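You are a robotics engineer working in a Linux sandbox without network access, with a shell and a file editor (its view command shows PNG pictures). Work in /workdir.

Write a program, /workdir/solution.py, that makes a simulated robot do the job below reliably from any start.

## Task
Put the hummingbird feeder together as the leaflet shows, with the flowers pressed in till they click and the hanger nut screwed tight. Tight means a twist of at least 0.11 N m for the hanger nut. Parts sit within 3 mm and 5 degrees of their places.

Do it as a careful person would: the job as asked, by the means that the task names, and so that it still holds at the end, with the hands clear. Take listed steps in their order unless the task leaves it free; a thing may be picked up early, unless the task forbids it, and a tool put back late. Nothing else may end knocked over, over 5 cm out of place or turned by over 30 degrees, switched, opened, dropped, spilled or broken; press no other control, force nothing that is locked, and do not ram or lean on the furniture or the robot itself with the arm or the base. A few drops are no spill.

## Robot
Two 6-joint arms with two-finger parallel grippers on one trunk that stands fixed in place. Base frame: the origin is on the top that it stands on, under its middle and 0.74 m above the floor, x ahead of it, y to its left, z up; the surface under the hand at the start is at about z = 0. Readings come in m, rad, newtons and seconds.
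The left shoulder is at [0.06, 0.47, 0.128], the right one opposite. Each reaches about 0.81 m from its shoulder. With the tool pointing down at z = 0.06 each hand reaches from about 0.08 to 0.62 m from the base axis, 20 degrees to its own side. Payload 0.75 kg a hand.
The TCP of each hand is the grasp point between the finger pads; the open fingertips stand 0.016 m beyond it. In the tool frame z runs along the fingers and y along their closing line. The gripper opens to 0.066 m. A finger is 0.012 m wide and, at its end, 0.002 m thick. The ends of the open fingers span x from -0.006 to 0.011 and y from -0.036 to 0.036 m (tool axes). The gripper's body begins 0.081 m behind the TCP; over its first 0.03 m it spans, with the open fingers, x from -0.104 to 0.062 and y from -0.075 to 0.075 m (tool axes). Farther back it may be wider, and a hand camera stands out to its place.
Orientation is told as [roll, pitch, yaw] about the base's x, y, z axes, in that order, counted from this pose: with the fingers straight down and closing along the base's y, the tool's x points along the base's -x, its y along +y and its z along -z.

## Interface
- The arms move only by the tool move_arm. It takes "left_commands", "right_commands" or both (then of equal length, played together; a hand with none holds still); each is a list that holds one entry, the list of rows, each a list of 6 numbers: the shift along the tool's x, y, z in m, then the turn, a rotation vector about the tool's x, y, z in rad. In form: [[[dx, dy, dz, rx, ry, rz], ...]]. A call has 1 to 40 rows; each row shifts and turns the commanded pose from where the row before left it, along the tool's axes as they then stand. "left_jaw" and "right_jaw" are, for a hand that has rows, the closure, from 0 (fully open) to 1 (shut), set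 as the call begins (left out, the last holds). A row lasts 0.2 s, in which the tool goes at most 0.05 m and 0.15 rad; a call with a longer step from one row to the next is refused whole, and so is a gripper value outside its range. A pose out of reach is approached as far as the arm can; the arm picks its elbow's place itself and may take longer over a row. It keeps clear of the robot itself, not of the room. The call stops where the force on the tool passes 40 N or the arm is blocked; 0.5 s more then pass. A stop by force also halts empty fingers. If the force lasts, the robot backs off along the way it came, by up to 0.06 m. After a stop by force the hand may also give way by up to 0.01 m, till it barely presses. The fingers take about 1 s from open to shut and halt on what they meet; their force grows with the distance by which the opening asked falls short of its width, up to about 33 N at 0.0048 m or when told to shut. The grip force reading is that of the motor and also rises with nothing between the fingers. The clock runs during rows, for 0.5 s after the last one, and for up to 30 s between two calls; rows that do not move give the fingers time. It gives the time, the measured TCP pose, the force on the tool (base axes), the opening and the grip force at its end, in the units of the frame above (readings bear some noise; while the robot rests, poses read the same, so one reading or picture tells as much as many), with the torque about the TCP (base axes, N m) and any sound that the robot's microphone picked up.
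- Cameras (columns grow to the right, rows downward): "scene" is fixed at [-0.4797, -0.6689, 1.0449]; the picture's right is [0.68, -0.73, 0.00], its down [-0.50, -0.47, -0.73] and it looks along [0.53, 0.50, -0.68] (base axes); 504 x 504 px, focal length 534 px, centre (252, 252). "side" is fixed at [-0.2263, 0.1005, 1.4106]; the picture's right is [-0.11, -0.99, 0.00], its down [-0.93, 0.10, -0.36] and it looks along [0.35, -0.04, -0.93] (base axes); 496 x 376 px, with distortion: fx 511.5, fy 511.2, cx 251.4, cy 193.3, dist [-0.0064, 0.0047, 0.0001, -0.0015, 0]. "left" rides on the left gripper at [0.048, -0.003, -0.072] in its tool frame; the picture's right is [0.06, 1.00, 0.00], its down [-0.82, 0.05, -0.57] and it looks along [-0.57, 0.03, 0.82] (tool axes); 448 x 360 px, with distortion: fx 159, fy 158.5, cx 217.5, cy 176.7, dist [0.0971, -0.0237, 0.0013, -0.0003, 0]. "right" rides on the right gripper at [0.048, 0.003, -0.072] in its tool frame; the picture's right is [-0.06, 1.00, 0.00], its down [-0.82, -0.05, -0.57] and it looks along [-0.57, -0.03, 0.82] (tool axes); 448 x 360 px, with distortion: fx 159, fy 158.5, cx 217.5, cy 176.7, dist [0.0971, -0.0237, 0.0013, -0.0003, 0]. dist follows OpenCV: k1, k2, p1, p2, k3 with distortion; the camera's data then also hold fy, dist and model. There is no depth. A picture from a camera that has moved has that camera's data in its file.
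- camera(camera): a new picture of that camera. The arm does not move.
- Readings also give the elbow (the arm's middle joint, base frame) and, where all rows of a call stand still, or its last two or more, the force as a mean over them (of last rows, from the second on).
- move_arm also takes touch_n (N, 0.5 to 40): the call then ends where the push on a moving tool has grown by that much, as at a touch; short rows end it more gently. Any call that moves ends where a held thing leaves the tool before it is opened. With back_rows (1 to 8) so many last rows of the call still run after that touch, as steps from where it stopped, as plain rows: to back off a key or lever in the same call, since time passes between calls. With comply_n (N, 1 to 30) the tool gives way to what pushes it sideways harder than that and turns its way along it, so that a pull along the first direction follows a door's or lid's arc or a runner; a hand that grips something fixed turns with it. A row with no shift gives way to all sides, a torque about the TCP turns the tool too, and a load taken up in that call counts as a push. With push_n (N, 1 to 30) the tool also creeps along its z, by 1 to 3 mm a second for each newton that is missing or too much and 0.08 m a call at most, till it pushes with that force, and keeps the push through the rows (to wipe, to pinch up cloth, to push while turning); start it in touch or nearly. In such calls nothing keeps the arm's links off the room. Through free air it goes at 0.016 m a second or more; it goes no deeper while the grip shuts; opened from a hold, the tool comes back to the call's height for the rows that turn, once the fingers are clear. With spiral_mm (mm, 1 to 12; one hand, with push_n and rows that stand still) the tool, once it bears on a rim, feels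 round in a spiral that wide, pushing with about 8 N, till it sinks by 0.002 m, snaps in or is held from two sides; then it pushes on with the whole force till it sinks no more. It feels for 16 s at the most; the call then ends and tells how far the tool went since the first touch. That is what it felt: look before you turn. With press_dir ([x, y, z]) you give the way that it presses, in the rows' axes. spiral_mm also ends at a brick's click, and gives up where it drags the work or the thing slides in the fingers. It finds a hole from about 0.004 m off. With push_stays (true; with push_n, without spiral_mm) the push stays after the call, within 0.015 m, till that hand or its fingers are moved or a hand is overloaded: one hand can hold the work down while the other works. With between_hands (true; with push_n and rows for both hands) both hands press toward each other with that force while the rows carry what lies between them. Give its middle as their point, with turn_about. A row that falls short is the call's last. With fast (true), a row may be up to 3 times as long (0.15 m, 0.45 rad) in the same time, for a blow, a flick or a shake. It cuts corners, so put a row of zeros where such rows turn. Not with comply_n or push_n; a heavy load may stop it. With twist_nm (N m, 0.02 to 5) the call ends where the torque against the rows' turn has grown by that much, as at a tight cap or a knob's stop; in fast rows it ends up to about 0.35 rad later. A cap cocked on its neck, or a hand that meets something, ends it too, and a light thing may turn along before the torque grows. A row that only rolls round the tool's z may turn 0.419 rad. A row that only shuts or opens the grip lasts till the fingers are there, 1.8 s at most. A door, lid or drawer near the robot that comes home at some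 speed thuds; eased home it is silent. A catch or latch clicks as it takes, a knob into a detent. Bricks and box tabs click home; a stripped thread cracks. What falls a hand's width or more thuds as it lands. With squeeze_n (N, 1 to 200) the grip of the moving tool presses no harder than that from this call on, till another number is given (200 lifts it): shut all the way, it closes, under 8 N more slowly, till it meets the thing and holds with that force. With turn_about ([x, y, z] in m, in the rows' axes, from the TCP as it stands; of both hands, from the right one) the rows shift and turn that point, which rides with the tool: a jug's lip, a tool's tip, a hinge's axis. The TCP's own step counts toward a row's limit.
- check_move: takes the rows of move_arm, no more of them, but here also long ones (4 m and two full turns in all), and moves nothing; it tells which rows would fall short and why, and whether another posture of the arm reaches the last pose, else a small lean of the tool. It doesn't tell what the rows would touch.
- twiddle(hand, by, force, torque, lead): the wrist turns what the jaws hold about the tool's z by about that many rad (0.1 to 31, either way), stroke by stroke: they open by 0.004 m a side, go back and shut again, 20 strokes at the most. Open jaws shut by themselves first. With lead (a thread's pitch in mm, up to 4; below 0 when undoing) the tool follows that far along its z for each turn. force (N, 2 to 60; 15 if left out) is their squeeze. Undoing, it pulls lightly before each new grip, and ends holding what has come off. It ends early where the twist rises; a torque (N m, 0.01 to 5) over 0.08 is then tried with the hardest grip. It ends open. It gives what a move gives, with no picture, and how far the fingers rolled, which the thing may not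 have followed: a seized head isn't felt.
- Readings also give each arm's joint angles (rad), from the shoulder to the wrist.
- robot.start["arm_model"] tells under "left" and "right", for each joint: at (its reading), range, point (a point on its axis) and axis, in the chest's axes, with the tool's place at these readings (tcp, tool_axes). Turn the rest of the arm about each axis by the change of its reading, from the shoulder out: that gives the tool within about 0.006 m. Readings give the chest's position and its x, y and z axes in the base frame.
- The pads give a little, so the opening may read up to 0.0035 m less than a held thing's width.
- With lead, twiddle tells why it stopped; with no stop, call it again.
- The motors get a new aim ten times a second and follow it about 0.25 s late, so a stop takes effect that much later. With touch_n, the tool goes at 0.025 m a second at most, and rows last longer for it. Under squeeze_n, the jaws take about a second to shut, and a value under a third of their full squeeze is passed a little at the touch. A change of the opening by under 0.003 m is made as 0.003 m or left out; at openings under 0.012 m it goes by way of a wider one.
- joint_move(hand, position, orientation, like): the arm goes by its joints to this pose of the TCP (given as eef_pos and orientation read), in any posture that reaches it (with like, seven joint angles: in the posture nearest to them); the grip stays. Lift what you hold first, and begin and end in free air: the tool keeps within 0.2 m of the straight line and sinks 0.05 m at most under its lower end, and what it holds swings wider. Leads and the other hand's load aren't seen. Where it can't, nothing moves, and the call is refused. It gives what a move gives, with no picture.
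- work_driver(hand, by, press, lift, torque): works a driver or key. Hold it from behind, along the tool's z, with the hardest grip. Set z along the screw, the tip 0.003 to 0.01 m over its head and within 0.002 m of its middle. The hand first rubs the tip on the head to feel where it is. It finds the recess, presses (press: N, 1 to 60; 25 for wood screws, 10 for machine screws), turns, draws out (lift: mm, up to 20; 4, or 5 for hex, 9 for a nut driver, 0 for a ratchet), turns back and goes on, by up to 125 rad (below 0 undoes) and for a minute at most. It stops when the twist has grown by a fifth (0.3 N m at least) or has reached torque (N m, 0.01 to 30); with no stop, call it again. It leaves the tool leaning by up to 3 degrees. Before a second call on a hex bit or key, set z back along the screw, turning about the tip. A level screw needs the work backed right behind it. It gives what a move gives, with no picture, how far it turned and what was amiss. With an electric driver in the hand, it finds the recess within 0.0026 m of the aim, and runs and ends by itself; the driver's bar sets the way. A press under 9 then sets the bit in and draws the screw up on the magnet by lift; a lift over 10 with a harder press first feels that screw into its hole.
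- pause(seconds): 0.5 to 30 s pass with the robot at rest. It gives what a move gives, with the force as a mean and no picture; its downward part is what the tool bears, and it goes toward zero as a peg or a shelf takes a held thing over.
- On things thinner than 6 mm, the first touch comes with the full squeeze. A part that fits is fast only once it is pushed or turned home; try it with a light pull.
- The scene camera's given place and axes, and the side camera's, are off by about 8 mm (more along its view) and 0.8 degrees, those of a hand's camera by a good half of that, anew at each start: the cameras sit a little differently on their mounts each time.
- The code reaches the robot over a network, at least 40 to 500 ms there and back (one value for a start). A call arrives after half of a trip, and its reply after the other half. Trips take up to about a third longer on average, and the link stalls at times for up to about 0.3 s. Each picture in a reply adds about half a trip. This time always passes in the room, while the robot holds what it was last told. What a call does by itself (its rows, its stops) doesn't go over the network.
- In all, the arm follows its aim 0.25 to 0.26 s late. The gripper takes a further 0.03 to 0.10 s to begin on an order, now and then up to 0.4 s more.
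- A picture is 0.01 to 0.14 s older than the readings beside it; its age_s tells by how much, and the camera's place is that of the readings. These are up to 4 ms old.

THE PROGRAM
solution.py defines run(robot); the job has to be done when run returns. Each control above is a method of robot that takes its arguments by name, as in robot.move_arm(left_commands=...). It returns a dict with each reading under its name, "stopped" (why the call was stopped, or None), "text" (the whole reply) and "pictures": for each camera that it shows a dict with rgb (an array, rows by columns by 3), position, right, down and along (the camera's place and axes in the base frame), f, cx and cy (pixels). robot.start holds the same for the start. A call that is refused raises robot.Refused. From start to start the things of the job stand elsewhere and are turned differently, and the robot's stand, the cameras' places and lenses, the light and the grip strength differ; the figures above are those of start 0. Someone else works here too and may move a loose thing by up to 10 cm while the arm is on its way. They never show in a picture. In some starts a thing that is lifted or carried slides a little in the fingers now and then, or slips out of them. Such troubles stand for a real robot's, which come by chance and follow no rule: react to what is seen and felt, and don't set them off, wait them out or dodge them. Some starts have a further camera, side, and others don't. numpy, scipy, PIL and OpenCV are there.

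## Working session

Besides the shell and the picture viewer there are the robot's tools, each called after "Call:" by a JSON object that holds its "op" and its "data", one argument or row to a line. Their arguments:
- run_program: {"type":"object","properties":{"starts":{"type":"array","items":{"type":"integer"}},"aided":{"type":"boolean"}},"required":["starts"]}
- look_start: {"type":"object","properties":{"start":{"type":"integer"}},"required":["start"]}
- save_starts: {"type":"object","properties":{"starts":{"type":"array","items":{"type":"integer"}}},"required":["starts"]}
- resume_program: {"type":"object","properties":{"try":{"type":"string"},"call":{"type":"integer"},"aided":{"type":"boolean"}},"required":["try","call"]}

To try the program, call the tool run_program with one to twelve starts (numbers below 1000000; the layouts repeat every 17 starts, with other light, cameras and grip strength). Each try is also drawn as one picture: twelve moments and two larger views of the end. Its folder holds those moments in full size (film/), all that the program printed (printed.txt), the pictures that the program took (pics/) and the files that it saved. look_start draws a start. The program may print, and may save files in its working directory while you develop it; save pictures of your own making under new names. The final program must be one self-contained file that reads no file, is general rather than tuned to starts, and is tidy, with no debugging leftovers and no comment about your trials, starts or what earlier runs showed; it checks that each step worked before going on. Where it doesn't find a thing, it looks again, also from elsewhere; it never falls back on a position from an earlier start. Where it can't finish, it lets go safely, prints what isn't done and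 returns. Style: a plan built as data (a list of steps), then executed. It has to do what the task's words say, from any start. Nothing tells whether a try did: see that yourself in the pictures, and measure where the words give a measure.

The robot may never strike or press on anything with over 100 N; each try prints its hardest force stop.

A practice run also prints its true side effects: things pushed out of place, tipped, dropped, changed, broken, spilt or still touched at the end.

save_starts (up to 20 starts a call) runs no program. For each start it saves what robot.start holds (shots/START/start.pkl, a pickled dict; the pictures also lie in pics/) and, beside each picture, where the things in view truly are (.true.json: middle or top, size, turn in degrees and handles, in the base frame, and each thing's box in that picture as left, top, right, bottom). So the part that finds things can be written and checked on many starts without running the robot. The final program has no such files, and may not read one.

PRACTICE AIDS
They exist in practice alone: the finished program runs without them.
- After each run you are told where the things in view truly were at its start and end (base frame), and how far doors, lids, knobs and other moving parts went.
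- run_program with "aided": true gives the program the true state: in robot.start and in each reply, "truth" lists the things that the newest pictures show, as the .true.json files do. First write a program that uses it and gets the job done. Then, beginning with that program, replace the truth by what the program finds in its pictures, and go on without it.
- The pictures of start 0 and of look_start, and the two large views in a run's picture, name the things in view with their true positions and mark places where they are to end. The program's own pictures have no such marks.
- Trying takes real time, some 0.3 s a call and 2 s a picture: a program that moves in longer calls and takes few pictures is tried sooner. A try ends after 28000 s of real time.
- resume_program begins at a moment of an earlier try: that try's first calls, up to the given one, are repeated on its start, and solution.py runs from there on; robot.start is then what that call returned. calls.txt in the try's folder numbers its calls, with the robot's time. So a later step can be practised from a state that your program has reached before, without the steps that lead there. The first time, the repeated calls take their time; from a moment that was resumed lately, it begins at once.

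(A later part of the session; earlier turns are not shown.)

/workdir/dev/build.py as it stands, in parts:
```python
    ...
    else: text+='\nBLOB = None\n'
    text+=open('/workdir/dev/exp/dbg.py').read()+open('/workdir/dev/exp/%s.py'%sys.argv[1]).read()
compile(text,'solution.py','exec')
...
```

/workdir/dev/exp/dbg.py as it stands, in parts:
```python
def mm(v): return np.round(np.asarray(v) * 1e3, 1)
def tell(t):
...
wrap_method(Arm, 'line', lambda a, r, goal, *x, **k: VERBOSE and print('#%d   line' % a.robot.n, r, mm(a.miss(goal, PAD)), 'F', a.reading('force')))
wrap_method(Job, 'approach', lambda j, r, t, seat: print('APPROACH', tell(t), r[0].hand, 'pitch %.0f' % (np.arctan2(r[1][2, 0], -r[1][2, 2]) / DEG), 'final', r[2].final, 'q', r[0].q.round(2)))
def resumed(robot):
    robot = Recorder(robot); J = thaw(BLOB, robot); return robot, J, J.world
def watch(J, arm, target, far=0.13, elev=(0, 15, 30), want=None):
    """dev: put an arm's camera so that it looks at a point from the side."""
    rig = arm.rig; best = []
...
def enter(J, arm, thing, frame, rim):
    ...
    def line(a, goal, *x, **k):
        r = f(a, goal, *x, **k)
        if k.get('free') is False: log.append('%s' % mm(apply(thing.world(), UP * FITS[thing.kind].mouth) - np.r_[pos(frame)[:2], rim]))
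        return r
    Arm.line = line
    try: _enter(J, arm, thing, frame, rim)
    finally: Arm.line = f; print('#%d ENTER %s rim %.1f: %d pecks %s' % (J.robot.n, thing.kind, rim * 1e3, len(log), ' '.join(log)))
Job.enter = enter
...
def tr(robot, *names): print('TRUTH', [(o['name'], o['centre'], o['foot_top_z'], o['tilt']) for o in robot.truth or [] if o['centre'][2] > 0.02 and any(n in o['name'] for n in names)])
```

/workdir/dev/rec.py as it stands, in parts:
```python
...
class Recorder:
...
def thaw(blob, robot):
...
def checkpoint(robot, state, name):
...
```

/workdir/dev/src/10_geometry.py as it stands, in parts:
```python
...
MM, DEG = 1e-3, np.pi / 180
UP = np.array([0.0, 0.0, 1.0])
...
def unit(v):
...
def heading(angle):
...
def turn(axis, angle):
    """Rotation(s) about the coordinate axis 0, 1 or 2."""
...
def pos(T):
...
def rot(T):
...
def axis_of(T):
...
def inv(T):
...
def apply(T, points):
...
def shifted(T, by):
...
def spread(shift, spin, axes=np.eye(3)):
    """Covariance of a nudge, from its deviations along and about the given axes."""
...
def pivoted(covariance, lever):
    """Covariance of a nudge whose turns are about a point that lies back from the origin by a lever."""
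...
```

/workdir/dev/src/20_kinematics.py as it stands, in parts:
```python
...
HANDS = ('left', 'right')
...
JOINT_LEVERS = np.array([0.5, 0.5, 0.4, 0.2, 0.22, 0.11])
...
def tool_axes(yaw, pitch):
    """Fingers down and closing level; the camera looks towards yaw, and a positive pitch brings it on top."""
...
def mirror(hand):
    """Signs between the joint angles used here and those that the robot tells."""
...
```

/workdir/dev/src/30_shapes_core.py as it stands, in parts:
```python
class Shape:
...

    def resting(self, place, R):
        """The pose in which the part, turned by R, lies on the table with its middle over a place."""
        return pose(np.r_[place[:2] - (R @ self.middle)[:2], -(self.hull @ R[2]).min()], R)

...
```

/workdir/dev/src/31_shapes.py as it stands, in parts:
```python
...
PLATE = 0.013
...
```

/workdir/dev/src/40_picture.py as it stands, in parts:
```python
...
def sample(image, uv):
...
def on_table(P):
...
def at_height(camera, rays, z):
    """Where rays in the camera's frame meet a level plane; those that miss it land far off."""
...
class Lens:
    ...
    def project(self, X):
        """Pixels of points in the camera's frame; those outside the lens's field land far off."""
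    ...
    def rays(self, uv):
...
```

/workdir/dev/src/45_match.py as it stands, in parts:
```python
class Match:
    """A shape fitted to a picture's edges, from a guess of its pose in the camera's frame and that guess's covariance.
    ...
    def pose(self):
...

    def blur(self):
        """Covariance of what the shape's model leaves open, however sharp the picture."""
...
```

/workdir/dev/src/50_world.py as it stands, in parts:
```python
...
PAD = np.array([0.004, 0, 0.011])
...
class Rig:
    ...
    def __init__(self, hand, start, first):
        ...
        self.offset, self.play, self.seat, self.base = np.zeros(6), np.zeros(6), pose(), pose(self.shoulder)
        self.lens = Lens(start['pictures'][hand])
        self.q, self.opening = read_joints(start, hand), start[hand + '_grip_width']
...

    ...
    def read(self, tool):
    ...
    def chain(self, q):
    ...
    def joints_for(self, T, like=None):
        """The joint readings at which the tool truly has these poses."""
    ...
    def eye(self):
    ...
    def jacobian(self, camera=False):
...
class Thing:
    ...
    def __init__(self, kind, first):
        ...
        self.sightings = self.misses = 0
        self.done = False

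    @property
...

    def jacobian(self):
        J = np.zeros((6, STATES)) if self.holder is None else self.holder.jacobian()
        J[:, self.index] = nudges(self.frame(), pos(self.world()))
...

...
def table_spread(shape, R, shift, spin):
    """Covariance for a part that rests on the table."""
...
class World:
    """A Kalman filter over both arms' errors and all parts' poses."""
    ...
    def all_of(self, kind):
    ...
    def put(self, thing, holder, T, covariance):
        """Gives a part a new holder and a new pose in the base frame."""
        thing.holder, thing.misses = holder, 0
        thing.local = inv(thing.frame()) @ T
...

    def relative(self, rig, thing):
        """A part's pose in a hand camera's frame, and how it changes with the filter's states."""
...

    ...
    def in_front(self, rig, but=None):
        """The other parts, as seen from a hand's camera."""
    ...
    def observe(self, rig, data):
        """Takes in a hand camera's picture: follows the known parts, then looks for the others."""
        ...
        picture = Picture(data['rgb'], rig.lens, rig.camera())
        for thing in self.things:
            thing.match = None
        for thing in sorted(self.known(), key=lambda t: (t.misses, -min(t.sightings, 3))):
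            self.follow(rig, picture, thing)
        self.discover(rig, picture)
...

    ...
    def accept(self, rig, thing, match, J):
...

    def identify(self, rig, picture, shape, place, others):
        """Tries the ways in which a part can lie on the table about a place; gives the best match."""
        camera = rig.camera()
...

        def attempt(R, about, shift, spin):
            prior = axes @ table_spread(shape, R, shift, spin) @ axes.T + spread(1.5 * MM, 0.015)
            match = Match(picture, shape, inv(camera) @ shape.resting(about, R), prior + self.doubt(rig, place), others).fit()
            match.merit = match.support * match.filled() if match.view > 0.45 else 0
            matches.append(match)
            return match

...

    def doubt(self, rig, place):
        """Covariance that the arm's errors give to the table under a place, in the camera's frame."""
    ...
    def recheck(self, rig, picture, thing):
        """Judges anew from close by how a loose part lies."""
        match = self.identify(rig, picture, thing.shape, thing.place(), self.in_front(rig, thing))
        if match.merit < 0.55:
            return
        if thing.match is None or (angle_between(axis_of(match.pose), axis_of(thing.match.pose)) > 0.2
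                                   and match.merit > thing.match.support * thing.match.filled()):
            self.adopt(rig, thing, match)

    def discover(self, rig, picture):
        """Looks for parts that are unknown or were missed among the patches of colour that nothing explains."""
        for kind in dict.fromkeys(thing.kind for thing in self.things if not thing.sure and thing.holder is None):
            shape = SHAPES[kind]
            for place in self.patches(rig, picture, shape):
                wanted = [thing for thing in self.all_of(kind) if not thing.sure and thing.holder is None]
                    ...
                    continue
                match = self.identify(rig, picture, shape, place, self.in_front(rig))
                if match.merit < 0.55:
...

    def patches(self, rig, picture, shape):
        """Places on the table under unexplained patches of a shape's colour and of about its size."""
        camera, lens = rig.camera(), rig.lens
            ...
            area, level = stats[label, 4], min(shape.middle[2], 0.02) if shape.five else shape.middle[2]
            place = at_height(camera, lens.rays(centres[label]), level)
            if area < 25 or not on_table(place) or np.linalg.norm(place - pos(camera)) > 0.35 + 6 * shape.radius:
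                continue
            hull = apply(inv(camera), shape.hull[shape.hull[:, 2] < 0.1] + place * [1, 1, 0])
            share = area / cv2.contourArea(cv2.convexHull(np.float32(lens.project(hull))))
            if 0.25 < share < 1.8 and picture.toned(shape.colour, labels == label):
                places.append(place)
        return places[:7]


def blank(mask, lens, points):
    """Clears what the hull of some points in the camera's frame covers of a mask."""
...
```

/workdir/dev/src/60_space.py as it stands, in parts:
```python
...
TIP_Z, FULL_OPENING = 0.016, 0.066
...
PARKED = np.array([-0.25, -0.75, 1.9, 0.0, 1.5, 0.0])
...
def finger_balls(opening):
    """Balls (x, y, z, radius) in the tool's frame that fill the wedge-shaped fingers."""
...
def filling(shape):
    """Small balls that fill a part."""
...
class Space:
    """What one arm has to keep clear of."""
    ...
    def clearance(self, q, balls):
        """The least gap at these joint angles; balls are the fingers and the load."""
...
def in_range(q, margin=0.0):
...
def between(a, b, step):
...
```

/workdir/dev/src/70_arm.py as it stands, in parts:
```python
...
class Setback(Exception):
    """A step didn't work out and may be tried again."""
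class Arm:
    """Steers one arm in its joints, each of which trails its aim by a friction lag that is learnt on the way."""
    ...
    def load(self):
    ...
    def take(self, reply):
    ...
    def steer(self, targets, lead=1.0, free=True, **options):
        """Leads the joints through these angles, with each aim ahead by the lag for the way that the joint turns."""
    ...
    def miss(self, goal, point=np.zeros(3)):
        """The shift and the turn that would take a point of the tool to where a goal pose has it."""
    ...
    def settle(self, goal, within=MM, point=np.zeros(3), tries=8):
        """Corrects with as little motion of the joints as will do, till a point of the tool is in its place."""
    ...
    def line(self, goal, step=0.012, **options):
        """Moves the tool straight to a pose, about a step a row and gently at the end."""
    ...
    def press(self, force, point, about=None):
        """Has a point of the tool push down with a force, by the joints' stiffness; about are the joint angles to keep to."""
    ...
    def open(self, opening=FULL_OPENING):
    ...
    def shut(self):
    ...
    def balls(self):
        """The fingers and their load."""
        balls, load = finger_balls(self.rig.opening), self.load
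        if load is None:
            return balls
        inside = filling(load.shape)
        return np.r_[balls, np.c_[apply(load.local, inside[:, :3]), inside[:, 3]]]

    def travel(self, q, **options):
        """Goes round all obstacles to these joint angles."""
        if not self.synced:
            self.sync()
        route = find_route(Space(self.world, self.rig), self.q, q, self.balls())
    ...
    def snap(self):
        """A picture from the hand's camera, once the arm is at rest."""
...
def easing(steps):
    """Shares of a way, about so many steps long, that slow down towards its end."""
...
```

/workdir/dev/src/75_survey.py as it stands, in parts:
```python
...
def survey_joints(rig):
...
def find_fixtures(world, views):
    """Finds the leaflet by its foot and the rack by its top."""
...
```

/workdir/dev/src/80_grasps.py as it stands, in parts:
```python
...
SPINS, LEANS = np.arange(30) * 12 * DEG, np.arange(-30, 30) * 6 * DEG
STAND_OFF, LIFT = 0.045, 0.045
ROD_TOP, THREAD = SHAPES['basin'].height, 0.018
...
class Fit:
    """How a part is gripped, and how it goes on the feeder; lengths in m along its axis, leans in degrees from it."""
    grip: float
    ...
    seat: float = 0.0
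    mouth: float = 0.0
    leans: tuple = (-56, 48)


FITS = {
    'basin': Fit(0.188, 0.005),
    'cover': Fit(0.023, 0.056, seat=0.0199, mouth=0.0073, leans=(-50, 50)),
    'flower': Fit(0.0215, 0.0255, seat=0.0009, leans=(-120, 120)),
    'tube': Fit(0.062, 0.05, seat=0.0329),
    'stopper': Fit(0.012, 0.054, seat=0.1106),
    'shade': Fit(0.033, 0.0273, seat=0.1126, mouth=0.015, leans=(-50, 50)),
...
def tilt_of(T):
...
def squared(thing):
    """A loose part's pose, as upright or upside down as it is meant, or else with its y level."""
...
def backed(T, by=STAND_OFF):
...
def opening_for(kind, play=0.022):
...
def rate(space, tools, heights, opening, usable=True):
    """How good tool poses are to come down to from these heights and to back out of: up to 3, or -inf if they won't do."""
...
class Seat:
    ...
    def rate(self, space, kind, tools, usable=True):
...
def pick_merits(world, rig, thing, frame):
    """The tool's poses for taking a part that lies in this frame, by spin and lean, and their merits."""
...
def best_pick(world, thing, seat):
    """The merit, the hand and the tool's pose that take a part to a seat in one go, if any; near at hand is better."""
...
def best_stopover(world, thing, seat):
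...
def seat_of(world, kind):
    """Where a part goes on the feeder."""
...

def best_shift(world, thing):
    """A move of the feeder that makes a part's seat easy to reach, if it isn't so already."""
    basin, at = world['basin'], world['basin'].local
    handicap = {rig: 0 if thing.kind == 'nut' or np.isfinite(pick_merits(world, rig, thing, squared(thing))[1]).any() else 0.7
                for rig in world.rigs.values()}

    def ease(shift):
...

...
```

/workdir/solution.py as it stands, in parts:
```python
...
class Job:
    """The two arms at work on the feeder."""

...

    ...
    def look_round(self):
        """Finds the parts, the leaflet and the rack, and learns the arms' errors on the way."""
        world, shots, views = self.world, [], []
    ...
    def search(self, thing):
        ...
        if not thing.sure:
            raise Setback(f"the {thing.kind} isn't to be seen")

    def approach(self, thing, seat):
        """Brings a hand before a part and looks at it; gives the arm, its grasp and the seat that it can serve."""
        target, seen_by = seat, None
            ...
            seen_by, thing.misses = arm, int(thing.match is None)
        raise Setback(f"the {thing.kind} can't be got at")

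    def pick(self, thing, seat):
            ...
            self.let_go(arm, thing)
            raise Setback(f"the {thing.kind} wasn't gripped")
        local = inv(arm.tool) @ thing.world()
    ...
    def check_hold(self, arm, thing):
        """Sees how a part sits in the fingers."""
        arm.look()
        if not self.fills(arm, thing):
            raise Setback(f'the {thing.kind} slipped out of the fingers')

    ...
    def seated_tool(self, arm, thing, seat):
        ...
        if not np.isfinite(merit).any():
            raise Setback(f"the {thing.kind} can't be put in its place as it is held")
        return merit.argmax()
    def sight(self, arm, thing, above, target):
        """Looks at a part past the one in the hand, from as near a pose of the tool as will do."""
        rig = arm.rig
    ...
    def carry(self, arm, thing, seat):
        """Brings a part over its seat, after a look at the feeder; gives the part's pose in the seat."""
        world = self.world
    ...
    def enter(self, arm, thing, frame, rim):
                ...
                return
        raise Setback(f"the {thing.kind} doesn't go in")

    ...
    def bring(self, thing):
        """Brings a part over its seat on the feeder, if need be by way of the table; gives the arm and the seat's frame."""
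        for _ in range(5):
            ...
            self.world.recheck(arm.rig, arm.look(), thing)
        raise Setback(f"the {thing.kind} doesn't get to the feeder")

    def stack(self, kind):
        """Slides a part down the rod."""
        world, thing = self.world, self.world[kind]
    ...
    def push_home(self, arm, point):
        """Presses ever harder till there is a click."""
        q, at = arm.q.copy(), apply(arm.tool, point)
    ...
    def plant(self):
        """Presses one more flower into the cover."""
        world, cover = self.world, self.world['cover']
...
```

```bash
cd /workdir/dev; python3 - <<'E'
s=open('src/80_grasps.py').read()
s=s.replace("""    mouth: float = 0.0
""","""    mouth: float = 0.0
    plug: float = 0.0
""")
s=s.replace('''"""How a part is gripped, and how it goes on the feeder; lengths in m along its axis, leans in degrees from it."""''',
'''"""How a part is gripped and fitted, in m along its axis: the height of the grip, of its seat and of its bore's
    mouth, and how deep it plugs into the part below. Leans are those of the hand from that axis, in degrees."""''')
s=s.replace("mouth=0.0073, leans","mouth=0.0073, plug=0.0073, leans").replace("seat=0.0009, leans","seat=0.0009, plug=0.012, leans").replace("seat=0.0329)","seat=0.0329, plug=0.014)").replace("seat=0.1106)","seat=0.1106, plug=0.0075)")
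s=s.replace("""    handicap = {rig: 0 if thing.kind == 'nut' or np.isfinite(pick_merits(world, rig, thing, squared(thing))[1]).any() else 0.7
                for rig in world.rigs.values()}
""","""    handicap = {rig: np.clip(2.5 - pick_merits(world, rig, thing, squared(thing))[1].max(), 0, 0.7 * (thing.kind != 'nut'))
                for rig in world.rigs.values()}
""")
s=s.replace("""def best_shift(""",'''def rims(kind):
    """The heights over its seat at which a part can catch on its way down: the rod's tip and shoulder, and the last rim."""
    fit = FITS[kind]
    on_rod = [ROD_TOP - fit.mouth - fit.seat - less for less in (0, THREAD)] if kind not in ('flower', 'tube') else []
    return on_rod + [fit.plug] * (fit.plug > 0)


def seated(thing, within=0.004):
    """Whether a part is seen to be down in its seat."""
    if not (thing.sure and isinstance(thing.holder, Thing)):
        return False
    return abs(pos(thing.local)[2] - FITS[thing.kind].seat) < within and tilt_of(thing.local) < 6 * DEG


def view_joints(space, point, far):
    """Free joint angles from which a hand's camera sees a point, at about a distance, over its fingers."""
    rig = space.rig
    R = np.concatenate([tool_axes(SPINS[::2], pitch * DEG) for pitch in (-20, 5, 30)])
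    q = rig.joints_for(pose(point - R @ apply(rig.eye(), unit(np.array([0, -0.35, 1])) * far), R))
    q = q[in_range(q, 0.08)]
    return q[space.clearance(q, finger_balls(FULL_OPENING)) > 0.025]


def best_shift(''')
open('src/80_grasps.py','w').write(s)

s=open('src/50_world.py').read()
s=s.replace("""        self.done = False
""","""        self.done, self.guesses = False, []
""")
s=s.replace("thing.holder, thing.misses = holder, 0","thing.holder, thing.misses, thing.guesses = holder, 0, []")
s=s.replace('''    def relative(self''','''    def lose(self, thing, guesses):
        """Takes a part for lost under where it was; guesses are holders and poses on them where it may have landed."""
        T = thing.shape.resting(thing.place(), np.eye(3))
        self.put(thing, None, T, table_spread(thing.shape, rot(T), 0.004, 0.1))
        thing.misses, thing.guesses = 1, guesses

    def relative(self''')
s=s.replace("self.identify(rig, picture, thing.shape, thing.place(), self.in_front(rig, thing))","self.identify(rig, picture, thing.shape, thing.place(), thing.floor(), self.in_front(rig, thing))")
s=s.replace("""        if match.merit < 0.55:
            return
        if thing.match is None or""","""        if match.merit < 0.55 or thing.holder is not None:
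            return
        if thing.match is None or""")
s=s.replace("    def jacobian(self):\n        J = np.zeros","    def floor(self):\n        return apply(self.world(), self.shape.hull)[:, 2].min()\n\n    def jacobian(self):\n        J = np.zeros")
s=s.replace('''shape, place, others):
        """Tries the ways in which a part can lie on the table about a place''','''shape, place, floor, others):
        """Tries the ways in which a part can lie on a level floor about a place''')
s=s.replace("""            match = Match(picture, shape, inv(camera) @ shape.resting(about, R), prior + self.doubt(rig, place), others).fit()
            match.merit = match.support * match.filled() if match.view > 0.45 else 0
""","""            match = Match(picture, shape, inv(camera) @ shape.resting(about, R, floor), prior + self.doubt(rig, place), others).fit()
            match.merit = match.judged() * (1 if rest is shape.rests[0] else 0.92)
""")
s=s.replace("match.merit > thing.match.support * thing.match.filled()","match.merit > thing.match.judged()")
s=s.replace('''        for kind in dict.fromkeys(thing.kind''','''        for thing in self.things:
            if not thing.sure and thing.guesses:
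                self.try_guesses(rig, picture, thing)
        for kind in dict.fromkeys(thing.kind''')
s=s.replace('''    def discover(self''','''    def try_guesses(self, rig, picture, thing):
        """Looks for a lost part at the places on the feeder where it may have landed."""
        camera, others, found = rig.camera(), self.in_front(rig, thing), []
        for holder, local in thing.guesses:
            prior = spread([2 * MM, 2 * MM, 3 * MM], [0.08, 0.08, 0.3], rot(camera).T)
            match = Match(picture, thing.shape, inv(camera) @ holder.world() @ local, prior, others).fit()
            if thing.shape.five and match.support > 0.3:
                match = Match(picture, thing.shape, match.pose @ pose(R=turn(2, match.spin())), prior, others).fit()
            found.append((match.judged(), holder, match))
        merit, holder, match = max(found, key=lambda item: item[0])
        if merit > 0.55:
            self.put(thing, holder, camera @ match.guess, spread([2 * MM, 2 * MM, 4 * MM], [0.1, 0.1, 0.3]))
            self.accept(rig, thing, match, self.relative(rig, thing)[1])

    def discover(self''')
s=s.replace("for place in self.patches(rig, picture, shape):","for place, floor in self.patches(rig, picture, shape):")
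s=s.replace("self.identify(rig, picture, shape, place, self.in_front(rig))","self.identify(rig, picture, shape, place, floor, self.in_front(rig))")
s=s.replace('''"""Places on the table under unexplained patches of a shape's colour and of about its size."""''','''"""Places and floors under unexplained patches of a shape's colour and of about its size."""''')
s=s.replace("""            place = at_height(camera, lens.rays(centres[label]), level)
""","""            for floor, over in self.floors(shape):
                place = at_height(camera, lens.rays(centres[label]), floor + level)
                if over(place):
                    break
""")
s=s.replace("if area < 25 or not on_table(place) or","if area < 25 or not over(place) or")
s=s.replace("< 0.1] + place * [1, 1, 0])","< 0.1] + place - UP * level)").replace("places.append(place)","places.append((place, floor))")
s=s.replace('''    def patches(self''','''    def floors(self, shape):
        """The levels on which a part may lie, from the top down, each with a test of whether a place is over it."""
        cover = self['cover']
        if cover.known and shape.radius < 0.025 and cover.holder is self['basin']:
            centre = apply(cover.world(), UP * PLATE)
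            yield centre[2], lambda place: np.linalg.norm((place - centre)[:2]) < cover.shape.radius
        yield 0.0, on_table

    def patches(self''')
open('src/50_world.py','w').write(s)

s=open('src/45_match.py').read()
s=s.replace("    def blur(self):","    def judged(self):\n        return self.support * self.filled() if self.view > 0.45 else 0\n\n    def blur(self):")
open('src/45_match.py','w').write(s)
s=open('src/30_shapes_core.py').read()
s=s.replace('''    def resting(self, place, R):
        """The pose in which the part, turned by R, lies on the table with its middle over a place."""
        return pose(np.r_[place[:2] - (R @ self.middle)[:2], -(self.hull @ R[2]).min()], R)''','''    def resting(self, place, R, floor=0.0):
        """The pose in which the part, turned by R, lies on a level floor with its middle over a place."""
        return pose(np.r_[place[:2] - (R @ self.middle)[:2], floor - (self.hull @ R[2]).min()], R)''')
open('src/30_shapes_core.py','w').write(s)
s=open('src/70_arm.py').read()
s=s.replace("""        balls, load = finger_balls(self.rig.opening), self.load
        if load is None:
            return balls
        inside = filling(load.shape)
        return np.r_[balls, np.c_[apply(load.local, inside[:, :3]), inside[:, 3]]]
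""","""        balls, load = finger_balls(self.rig.opening), self.load
        if load is None:
            return balls
        inside = filling(load.shape)
        return np.r_[balls, np.c_[apply(load.local, inside[:, :3]), inside[:, 3]]]

    def filled(self, kind):
        \"\"\"Whether the fingers stand as far apart as they do on such a part.\"\"\"
        return max(FITS[kind].width - 0.006, 0.001) < self.rig.opening < FITS[kind].width + 0.003
""")
open('src/70_arm.py','w').write(s)
E
cat > src/85_job.py <<'E'
# ---------------------------------------------------------------- handling the parts

PECKS = [0.6 * MM * np.sqrt(k) * heading(2.4 * k) for k in range(20)]


class Job:
    """The two arms at work on the feeder."""

    def __init__(self, robot):
        self.robot, self.world = robot, World(robot.start)
        self.arms = {hand: Arm(robot, self.world, hand) for hand in HANDS}

    def other(self, arm):
        return next(a for a in self.arms.values() if a is not arm)

    def park(self, arm):
        if np.abs(arm.q - PARKED * mirror(arm.hand)).max() > 0.1:
            arm.travel(PARKED * mirror(arm.hand))

    # Looking

    def look_round(self):
        """Finds the parts, the leaflet and the rack, and learns the arms' errors on the way."""
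        world, shots, views = self.world, [], []
        for arm in self.arms.values():
            world.observe(arm.rig, self.robot.start['pictures'][arm.hand])
            arm.line(shifted(arm.tool, np.array([-0.03, 0, max(0.28 - pos(arm.tool)[2], 0.01)])), 0.03)
        for arm in self.arms.values():
            self.park(arm)
        for arm in self.arms.values():
            for q in survey_joints(arm.rig):
                arm.steer(between(arm.q, q, 0.06))
                shots.append((arm.rig, arm.snap()))
                world.observe(*shots[-1])
            arm.steer(between(arm.q, PARKED * mirror(arm.hand), 0.06))
        for rig, data in shots:
            picture = world.observe(rig, data)
            views.append((rig.camera(), picture))
        for arm in self.arms.values():
            arm.take(arm.reply)
        find_fixtures(world, views)

    def views(self, point, far, count):
        """Looks at a point from several sides, one after another."""
        world, taken = self.world, []
        options = [(arm, q) for arm in self.arms.values() for q in view_joints(Space(world, arm.rig, parked=True), point, far)]
        for _ in range(min(count, len(options))):
            def cost(option):
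                arm, q = option
                way = unit(pos(arm.rig.chain(q)[2] @ arm.rig.eye()) - point)
                alike = max((way @ seen for seen in taken), default=0)
                return np.linalg.norm((q - arm.q) * JOINT_LEVERS) + 4 * max(alike - 0.5, 0)

            arm, q = min(options, key=cost)
            self.look_from(arm, q)
            taken.append(unit(pos(arm.rig.camera()) - point))
            yield arm

    def look_from(self, arm, q):
        self.park(self.other(arm))
        arm.travel(q)
        arm.look()

    def find(self, thing):
        """Looks from one place after another till a part is found: round where it was last, then all over the table."""
        if thing.sure:
            return
        near = thing.place() if thing.known else np.zeros(3)
        if thing.known and any(thing.sure for _ in self.views(near, 0.24, 3)):
            return
        for arm in sorted(self.arms.values(), key=lambda arm: np.linalg.norm(arm.rig.shoulder - near)):
            for q in survey_joints(arm.rig):
                if Space(self.world, arm.rig, parked=True).clearance(q, arm.balls()) > 0.015:
                    self.look_from(arm, q)
                    if thing.sure:
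                        return
        raise Setback(f"the {thing.kind} isn't to be seen")

    # Taking and letting go

    def approach(self, thing, seat):
        """Brings a hand before a part and looks at it; gives the arm, its grasp and the seat that it can serve."""
        target, seen_by = seat, None
        for _ in range(7):
            if not thing.sure:
                self.find(thing)
                target, seen_by = seat, None
            _, hand, T = best_pick(self.world, thing, seat)
            if hand:
                target = seat
            elif target is not seat:
                _, hand, T = best_pick(self.world, thing, target)
            if not hand and thing.holder is None and thing.kind != 'basin':
                target = best_stopover(self.world, thing, seat)
                _, hand, T = best_pick(self.world, thing, target)
            if not hand:
                break
            arm = self.arms[hand]
            off = arm.miss(backed(T))
            if arm is seen_by and np.linalg.norm(off[:3]) < 0.02 and np.linalg.norm(off[3:]) < 0.25:
                return arm, T, target
            self.park(self.other(arm))
            arm.travel(arm.rig.joints_for(backed(T)), jaw=1 - opening_for(thing.kind) / FULL_OPENING)
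            picture = arm.look()
            if thing.kind != 'basin':
                self.world.recheck(arm.rig, picture, thing)
                thing.misses = int(thing.match is None)
            seen_by = arm
        raise Setback(f"the {thing.kind} can't be got at")

    def grip(self, thing, seat):
        """Closes a hand on a part; gives the arm and the seat to go to."""
        arm, T, target = self.approach(thing, seat)
        arm.open(opening_for(thing.kind))
        arm.line(backed(T, 0.015))
        arm.settle(backed(T, 0.015), 2 * MM, PAD)
        arm.line(T, 0.006)
        arm.settle(T, 1.2 * MM, PAD, tries=4)
        arm.shut()
        if not arm.filled(thing.kind):
            self.let_go(arm, thing)
            arm.look()
            raise Setback(f"the {thing.kind} wasn't gripped")
        local = inv(arm.tool) @ thing.world()
        local = shifted(local, -apply(local, UP * FITS[thing.kind].grip) * [0, 1, 0])
        jolt = spread([1.5 * MM, 1.5 * MM, 0.8 * MM], [0.02, 0.02, 0.15], rot(arm.tool).T)
        self.world.put(thing, arm.rig, arm.tool @ local, pivoted(jolt, pos(local) - PAD))
        return arm, target

    def check_hold(self, arm, thing):
        """Sees how a part sits in the fingers."""
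        arm.look()
        if not arm.filled(thing.kind):
            raise Setback(f'the {thing.kind} slipped out of the fingers')

    def let_go(self, arm, thing):
        arm.open(opening_for(thing.kind, 0.012))
        arm.line(backed(arm.tool), 0.012)

    def put_down(self, arm, thing, frame):
        """Lowers a part on to the table and leaves it there."""
        T = frame @ inv(thing.local)
        arm.line(shifted(T, UP * 0.008), 0.008)
        arm.settle(shifted(T, UP * 0.008), MM, PAD, tries=3)
        arm.line(shifted(T, -UP * 0.003), 0.003, free=False)
        self.world.put(thing, None, thing.shape.resting(thing.place(), rot(frame)), table_spread(thing.shape, rot(frame), 0.003, 0.1))
        self.let_go(arm, thing)
        picture = arm.look()
        if thing.kind != 'basin':
            self.world.recheck(arm.rig, picture, thing)

    # Carrying

    def seated_tool(self, arm, thing, seat):
        """Which of a seat's frames is best for the part as it is held."""
        merit = seat.rate(Space(self.world, arm.rig, [thing]), thing.kind, seat.frames @ inv(thing.local))
        if thing.kind == 'cover' and seat.final:
            merit[np.arange(len(merit)) % (len(SPINS) // 5) > 0] -= 1.5
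        if not np.isfinite(merit).any():
            raise Setback(f"the {thing.kind} can't be put in its place as it is held")
        return merit.argmax()

    def sight(self, arm, thing, above, target):
        """Looks at a part past the one in the hand, from as near a pose of the tool as will do."""
        rig = arm.rig
        hidden = 1 - np.uint8(arm.picture.blocked)
        blank(hidden, rig.lens, apply(inv(rig.eye()) @ thing.local, thing.shape.hull))
        shifts = np.array([far * heading(spin) + UP * up for far in (0.03, 0.06, 0.1, 0.15, 0.2, 0.25)
                           for spin in SPINS[::2] for up in (-0.08, -0.04, 0.01, 0.06)])
        tools = shifted(above, shifts)
        uv = rig.lens.project(apply(inv(tools @ rig.eye()) @ target.world(), target.shape.hull[target.shape.hull[:, 2] < 0.03][::3]))
        share = (rig.lens.inside(uv, 12) * sample(hidden, uv)).mean(1)
        q = rig.joints_for(tools)
        merit = np.minimum(share, 0.8) - 2 * np.linalg.norm(shifts, axis=1)
        merit[~in_range(q, 0.05) | (Space(self.world, rig).clearance(q, arm.balls()) < 0.02)] = -np.inf
        if np.isfinite(merit).any():
            arm.travel(q[merit.argmax()])
        self.check_hold(arm, thing)

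    def carry(self, arm, thing, seat):
        """Brings a part over its seat, after a look at the feeder; gives the part's pose in the seat."""
        world = self.world
        for look in range(2):
            seat = seat_of(world, thing.kind) if seat.final else seat
            k = self.seated_tool(arm, thing, seat)
            above = shifted(seat.frames[k], UP * seat.rise) @ inv(thing.local)
            if look or not seat.final:
                break
            self.sight(arm, thing, above, world['basin'])
        arm.travel(arm.rig.joints_for(above))
        self.check_hold(arm, thing)
        return (seat_of(world, thing.kind) if seat.final else seat).frames[k]

    def move_feeder(self, shift):
        """Lifts the feeder a little by its rod, and shifts or turns it."""
        basin = self.world['basin']
        arm, _ = self.grip(basin, shift)
        start = basin.world()
        motions = shift.motions(pos(start), easing(max(np.linalg.norm(shift.by) / 0.008, abs(shift.spin) / 0.07)))
        lifted = shifted(arm.tool, UP * shift.rise)
        arm.line(lifted, 0.004)
        arm.steer(arm.rig.joints_for(motions @ lifted))
        self.check_hold(arm, basin)
        self.put_down(arm, basin, basin.shape.resting(basin.place(), rot(squared(basin))))

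    def bring(self, thing):
        """Brings a part over its seat on the feeder, if need be by way of the table; gives the arm and the seat's frame."""
        for _ in range(7):
            self.find(thing)
            self.find(self.world['basin'])
            shift = best_shift(self.world, thing)
            if shift:
                self.move_feeder(shift)
                continue
            arm, seat = self.grip(thing, seat_of(self.world, thing.kind))
            arm.line(shifted(arm.tool, UP * LIFT), 0.01)
            self.check_hold(arm, thing)
            frame = self.carry(arm, thing, seat)
            if seat.final:
                return arm, frame
            self.put_down(arm, thing, frame)
        raise Setback(f"the {thing.kind} doesn't get to the feeder")

    # Fitting

    def enter(self, arm, thing, frame, rim):
        """Feels a part past a rim at some height over its seat: it pecks lightly here and there till it goes down freely."""
        point, T = apply(thing.local, UP * FITS[thing.kind].mouth), frame @ inv(thing.local)
        for peck in PECKS:
            level = shifted(T, peck + axis_of(frame) * rim)
            arm.line(shifted(level, UP * 0.0025), 0.006)
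            arm.settle(shifted(level, UP * 0.0025), 0.7 * MM, point, tries=3)
            for aim, needed in ((0.008, 0.003), (0.013, min(0.0075, rim - 0.003))):
                arm.line(shifted(level, -UP * aim), 0.003, free=False)
                depth = arm.miss(level, point)[2]
                if not arm.filled(thing.kind):
                    raise Setback(f'the {thing.kind} slipped out of the fingers')
                if depth < needed:
                    rim -= 0.7 * np.clip(depth, -0.003, 0.004)
                    break
            else:
                return
        raise Setback(f"the {thing.kind} doesn't go in")

    def descend(self, arm, thing, frame):
        """Takes a part down into its seat, a little at a time so that it can't press hard on the way."""
        point, T = apply(thing.local, UP * FITS[thing.kind].mouth), frame @ inv(thing.local)

        def height():
            return -arm.miss(T, point)[2]

        for rim in [rim for rim in rims(thing.kind) if rim < height() + 0.004] + [0.0]:
            for stop in np.arange(rim + 0.006, height() - 0.008, 0.02)[::-1]:
                arm.line(shifted(T, axis_of(frame) * stop), 0.008)
                if height() > stop + 0.007:
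                    self.enter(arm, thing, frame, height())
            if rim:
                self.enter(arm, thing, frame, rim)
        if height() > 0.002:
            arm.line(shifted(T, -UP * 0.004), 0.003, free=False)

    def leave(self, arm, thing, holder, frame):
        """Leaves a part in its seat, and looks at it there."""
        T = pose(np.r_[pos(frame)[:2], pos(thing.world())[2]], rot(squared(thing)))
        self.world.put(thing, holder, T, spread([0.8 * MM, 0.8 * MM, 2.5 * MM], [0.02, 0.02, 0.05]))
        self.let_go(arm, thing)
        arm.look()

    def stack(self, kind):
        """Slides a part down the rod."""
        thing = self.world[kind]
        arm, frame = self.bring(thing)
        self.descend(arm, thing, frame)
        self.leave(arm, thing, self.world['basin'], frame)

    def push_home(self, arm, point):
        """Presses ever harder till there is a click."""
        q, at = arm.q.copy(), apply(arm.tool, point)
        for force in (7, 12, 17, 22, 28):
            if 'snap' in arm.sounds or not arm.press(force, point, q) or np.linalg.norm((apply(arm.tool, point) - at)[:2]) > 0.004:
                break
        arm.press(0, point)
        return 'snap' in arm.sounds

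    def plant(self):
        """Presses one more flower into the cover."""
        world, cover = self.world, self.world['cover']
        flower = min((t for t in world.all_of('flower') if not t.done), key=lambda t: np.linalg.norm(t.place() - cover.place()))
        arm, frame = self.bring(flower)
        arm.sounds = ''
        self.descend(arm, flower, frame)
        flower.done = self.push_home(arm, pos(flower.local))
        self.leave(arm, flower, cover, frame)
        return flower
E
python3 - <<'E'
s=open('/workdir/dev/exp/dbg.py').read()
s=s.replace("mm(apply(thing.world(), UP * FITS[thing.kind].mouth) - np.r_[pos(frame)[:2], rim])","' '.join('%.1f' % v for v in mm(apply(thing.world(), UP * FITS[thing.kind].mouth) - apply(frame, UP * (FITS[thing.kind].mouth + rim))))").replace("len(log), ' '.join(log))","len(log), ' | '.join(log))")
s=s.replace("'final', r[2].final,","'final', getattr(r[2], 'final', r[2]),")
s=s.replace("    robot = Recorder(robot); J = thaw(BLOB, robot); return","    robot = Recorder(robot); J = thaw(BLOB, robot)\n    for t in J.world.things: t.guesses = getattr(t, 'guesses', [])\n    return")
open('/workdir/dev/exp/dbg.py','w').write(s)
E
cat > exp/e5.py <<'E'
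def run(robot):
    robot, J, W = resumed(robot)
    for t in W.all_of('flower'): t.done = t.holder is W['cover']
    for k in range(4):
        print('PLANTED', tell(J.plant()), sum(t.done for t in W.things))
    checkpoint(robot, J, 'flowers')
    for kind in ('tube', 'stopper', 'shade', 'moat'):
        J.stack(kind); print('STACKED', tell(W[kind])); tr(robot, kind); checkpoint(robot, J, kind)
E
python3 build.py e5 ../runs/012_start0/cp_left.bin
```

```text
2060 lines
```

Call:
{"op": "resume_program", "data": {
  "try": "012_start0",
  "call": 156,
  "aided": true
}}

```text
start 0: the program crashed; ended at 405 s after 107 calls; force stops 0; side effects: feeder flower is still touched; picture: runs/017_start0/film.png
truly, at the start (base frame, m): feeder basin middle [0.361, 0.019, 0.097], turned -89.0 degrees; feeder cover middle [0.384, 0.259, 0.014], turned -126.0 degrees; nectar tube middle [0.229, 0.282, 0.043], turned -33.0 degrees; tube stopper middle [0.214, 0.419, 0.009], turned 100.0 degrees; rain shade middle [0.513, -0.276, 0.021], turned 132.0 degrees; ant moat middle [0.167, -0.239, 0.011], turned 109.0 degrees; feeding flower middle [0.18, -0.147, 0.013], turned 135.0 degrees; feeding flower middle [0.17, -0.326, 0.013], turned -78.0 degrees; feeding flower middle [0.365, -0.368, 0.013], turned -115.0 degrees; feeding flower middle [0.504, -0.061, 0.013], turned -59.0 degrees; feeding flower middle [0.322, -0.294, 0.013], turned -163.0 degrees; hanger nut middle [0.278, -0.418, 0.014], turned -64.0 degrees; flower rack middle [0.26, -0.185, 0.011], turned -90.0 degrees; leaflet middle [0.628, 0.24, 0.133], turned -93.0 degrees
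truly, at the end (base frame, m): feeder basin middle [0.367, 0.015, 0.097], turned -18.0 degrees; feeder cover middle [0.367, 0.015, 0.033], turned -77.0 degrees; nectar tube middle [0.229, 0.282, 0.043], turned -33.0 degrees; tube stopper middle [0.214, 0.419, 0.009], turned 100.0 degrees; rain shade middle [0.513, -0.276, 0.021], turned 132.0 degrees; ant moat middle [0.167, -0.239, 0.011], turned 109.0 degrees; feeding flower middle [0.413, 0.025, 0.033], turned 133.0 degrees; feeding flower middle [0.17, -0.326, 0.013], turned -78.0 degrees; feeding flower middle [0.3, 0.014, 0.197], turned 5.0 degrees; feeding flower middle [0.335, -0.022, 0.033], turned -82.0 degrees; feeding flower middle [0.391, -0.026, 0.033], turned 85.0 degrees; hanger nut middle [0.278, -0.418, 0.014], turned -64.0 degrees; flower rack middle [0.26, -0.185, 0.011], turned -90.0 degrees; leaflet middle [0.628, 0.24, 0.133], turned -93.0 degrees
in 19.4 sup 0.82/0.42 right pitch -42 final Shift(by=array([0., 0., 0.]), spin=1.2566370614359172) q [ 1.15  0.23  1.44 -0.43  0.84  0.51]
#81 look right w4.8 ba0.72 co0.94 tu0.76 MISS [] basin@right p[128.5  -0.4 150.7] tilt 1.3 az 94 spin -6.0 sup 0.72/0.38
#90 look right w16.8 ba0.94 co0.96 tu0.72 MISS [] 
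#93 look right w47.8 mo0.62 fl0.97 MISS ['flower'] 
APPROACH flower@table p[ 369.5 -362.8   -0. ] tilt 0.3 az -71 spin 29.3 sup 0.97/1.00 right pitch -36 final True q [ 0.1   0.41  1.67  0.25  1.61 -2.61]
#101 look right w25.4 mo0.71 nu0.86 fl0.95 MISS ['flower'] flower@right p[17.5  0.4 29.4] tilt 0.9 az 155 spin 6.5 sup 0.95/0.80
#105 look right w25.4 ba0.70 co0.78 sh0.93 fl0.93 fl0.71 MISS ['flower'] flower@right p[17.6  0.1 28.9] tilt 0.7 az 4 spin 7.5 sup 0.93/0.79
   #106 t=405.4 move_arm None ['right hand out of reach, approached as far as the arm can: row 23 (row 23: joint 6 at its end (1 is at the shoulder); short by 0.004 m and 0.035 rad)']
REFUSED move_arm row 1 steps farther than a row can; nothing moved
Traceback (most recent call last):
  File "solution.py", line 2057, in run
    print('PLANTED', tell(J.plant()), sum(t.done for t in W.things))
                          ~~~~~~~^^
  File "solution.py", line 1932, in plant
    arm, frame = self.bring(flower)
                 ~~~~~~~~~~^^^^^^^^
  File "solution.py", line 1861, in bring
    frame = self.carry(arm, thing, seat)
  File "solution.py", line 1833, in carry
    arm.travel(arm.rig.joints_for(above))
    ~~~~~~~~~~^^^^^^^^^^^^^^^^^^^^^^^^^^^
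  File "solution.py", line 1316, in travel
    if not self.steer(a + share * (b - a), **options):
           ~~~~~~~~~~^^^^^^^^^^^^^^^^^^^^^^^^^^^^^^^^
  File "solution.py", line 1244, in steer
    done = self.send(subdivide(self.rig.shoulder, self.aim, np.array(aims)), **options)
  File "solution.py", line 1216, in send
    reply = self.robot.move_arm(**options)
  File "solution.py", line 1950, in call
    try: r = getattr(s.robot, name)(**kw)
             ~~~~~~~~~~~~~~~~~~~~~~^^^^^^
Refused: row 1 steps farther than a row can; nothing moved
```

```bash
cd /workdir/dev; ls; wc -l src/* exp/*; cat build.py
```

```text
at.py
ba.py
ba0.pkl
batch.py
bfit.pkl
bfit.py
bfit2.pkl
bfit2.py
build.py
cam0.pkl
common.py
cp.bin
exp
explib.py
g1.png
g2.png
g3.png
grav.py
kfit.py
kin.py
lib.py
meas0.py
o1.txt
o2.txt
rec.py
replay.py
sfm.py
sfm0.pkl
src
t1.py
t10.py
t11.py
t12.py
t13.py
t14.py
t15.py
t16.py
t17.py
t2.py
t3.py
t4.py
t5.py
t6.py
t7.py
t8.py
t9.py
viz.py
vv.py
    15 src/00_head.py
   123 src/10_geometry.py
    61 src/20_kinematics.py
     8 src/29_shapes_head.py
   131 src/30_shapes_core.py
    28 src/31_shapes.py
   147 src/40_picture.py
   145 src/45_match.py
   354 src/50_world.py
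   150 src/60_space.py
   181 src/70_arm.py
    60 src/75_survey.py
   234 src/80_grasps.py
   294 src/85_job.py
    49 exp/dbg.py
    25 exp/e1.py
    14 exp/e2.py
    13 exp/e3.py
    16 exp/e4.py
     8 exp/e5.py
     9 exp/e6.py
  2065 total
import sys, glob, base64
parts=[open(f).read() for f in sorted(glob.glob('/workdir/dev/src/*.py'))]
text=''.join(p.rstrip('\n')+('\n\n' if i==0 else '\n\n\n') for i,p in enumerate(parts)).rstrip('\n')+'\n'
if len(sys.argv)>1:
    text+='\n\n'+open('/workdir/dev/rec.py').read()+open('/workdir/dev/viz.py').read()
    if len(sys.argv)>2: text+='\nBLOB = base64.b64decode(%r)\n'%base64.b64encode(open(sys.argv[2],'rb').read())
    else: text+='\nBLOB = None\n'
    text+=open('/workdir/dev/exp/dbg.py').read()+open('/workdir/dev/exp/%s.py'%sys.argv[1]).read()
compile(text,'solution.py','exec')
open('/workdir/solution.py','w').write(text); print(len(text.splitlines()),'lines')
```

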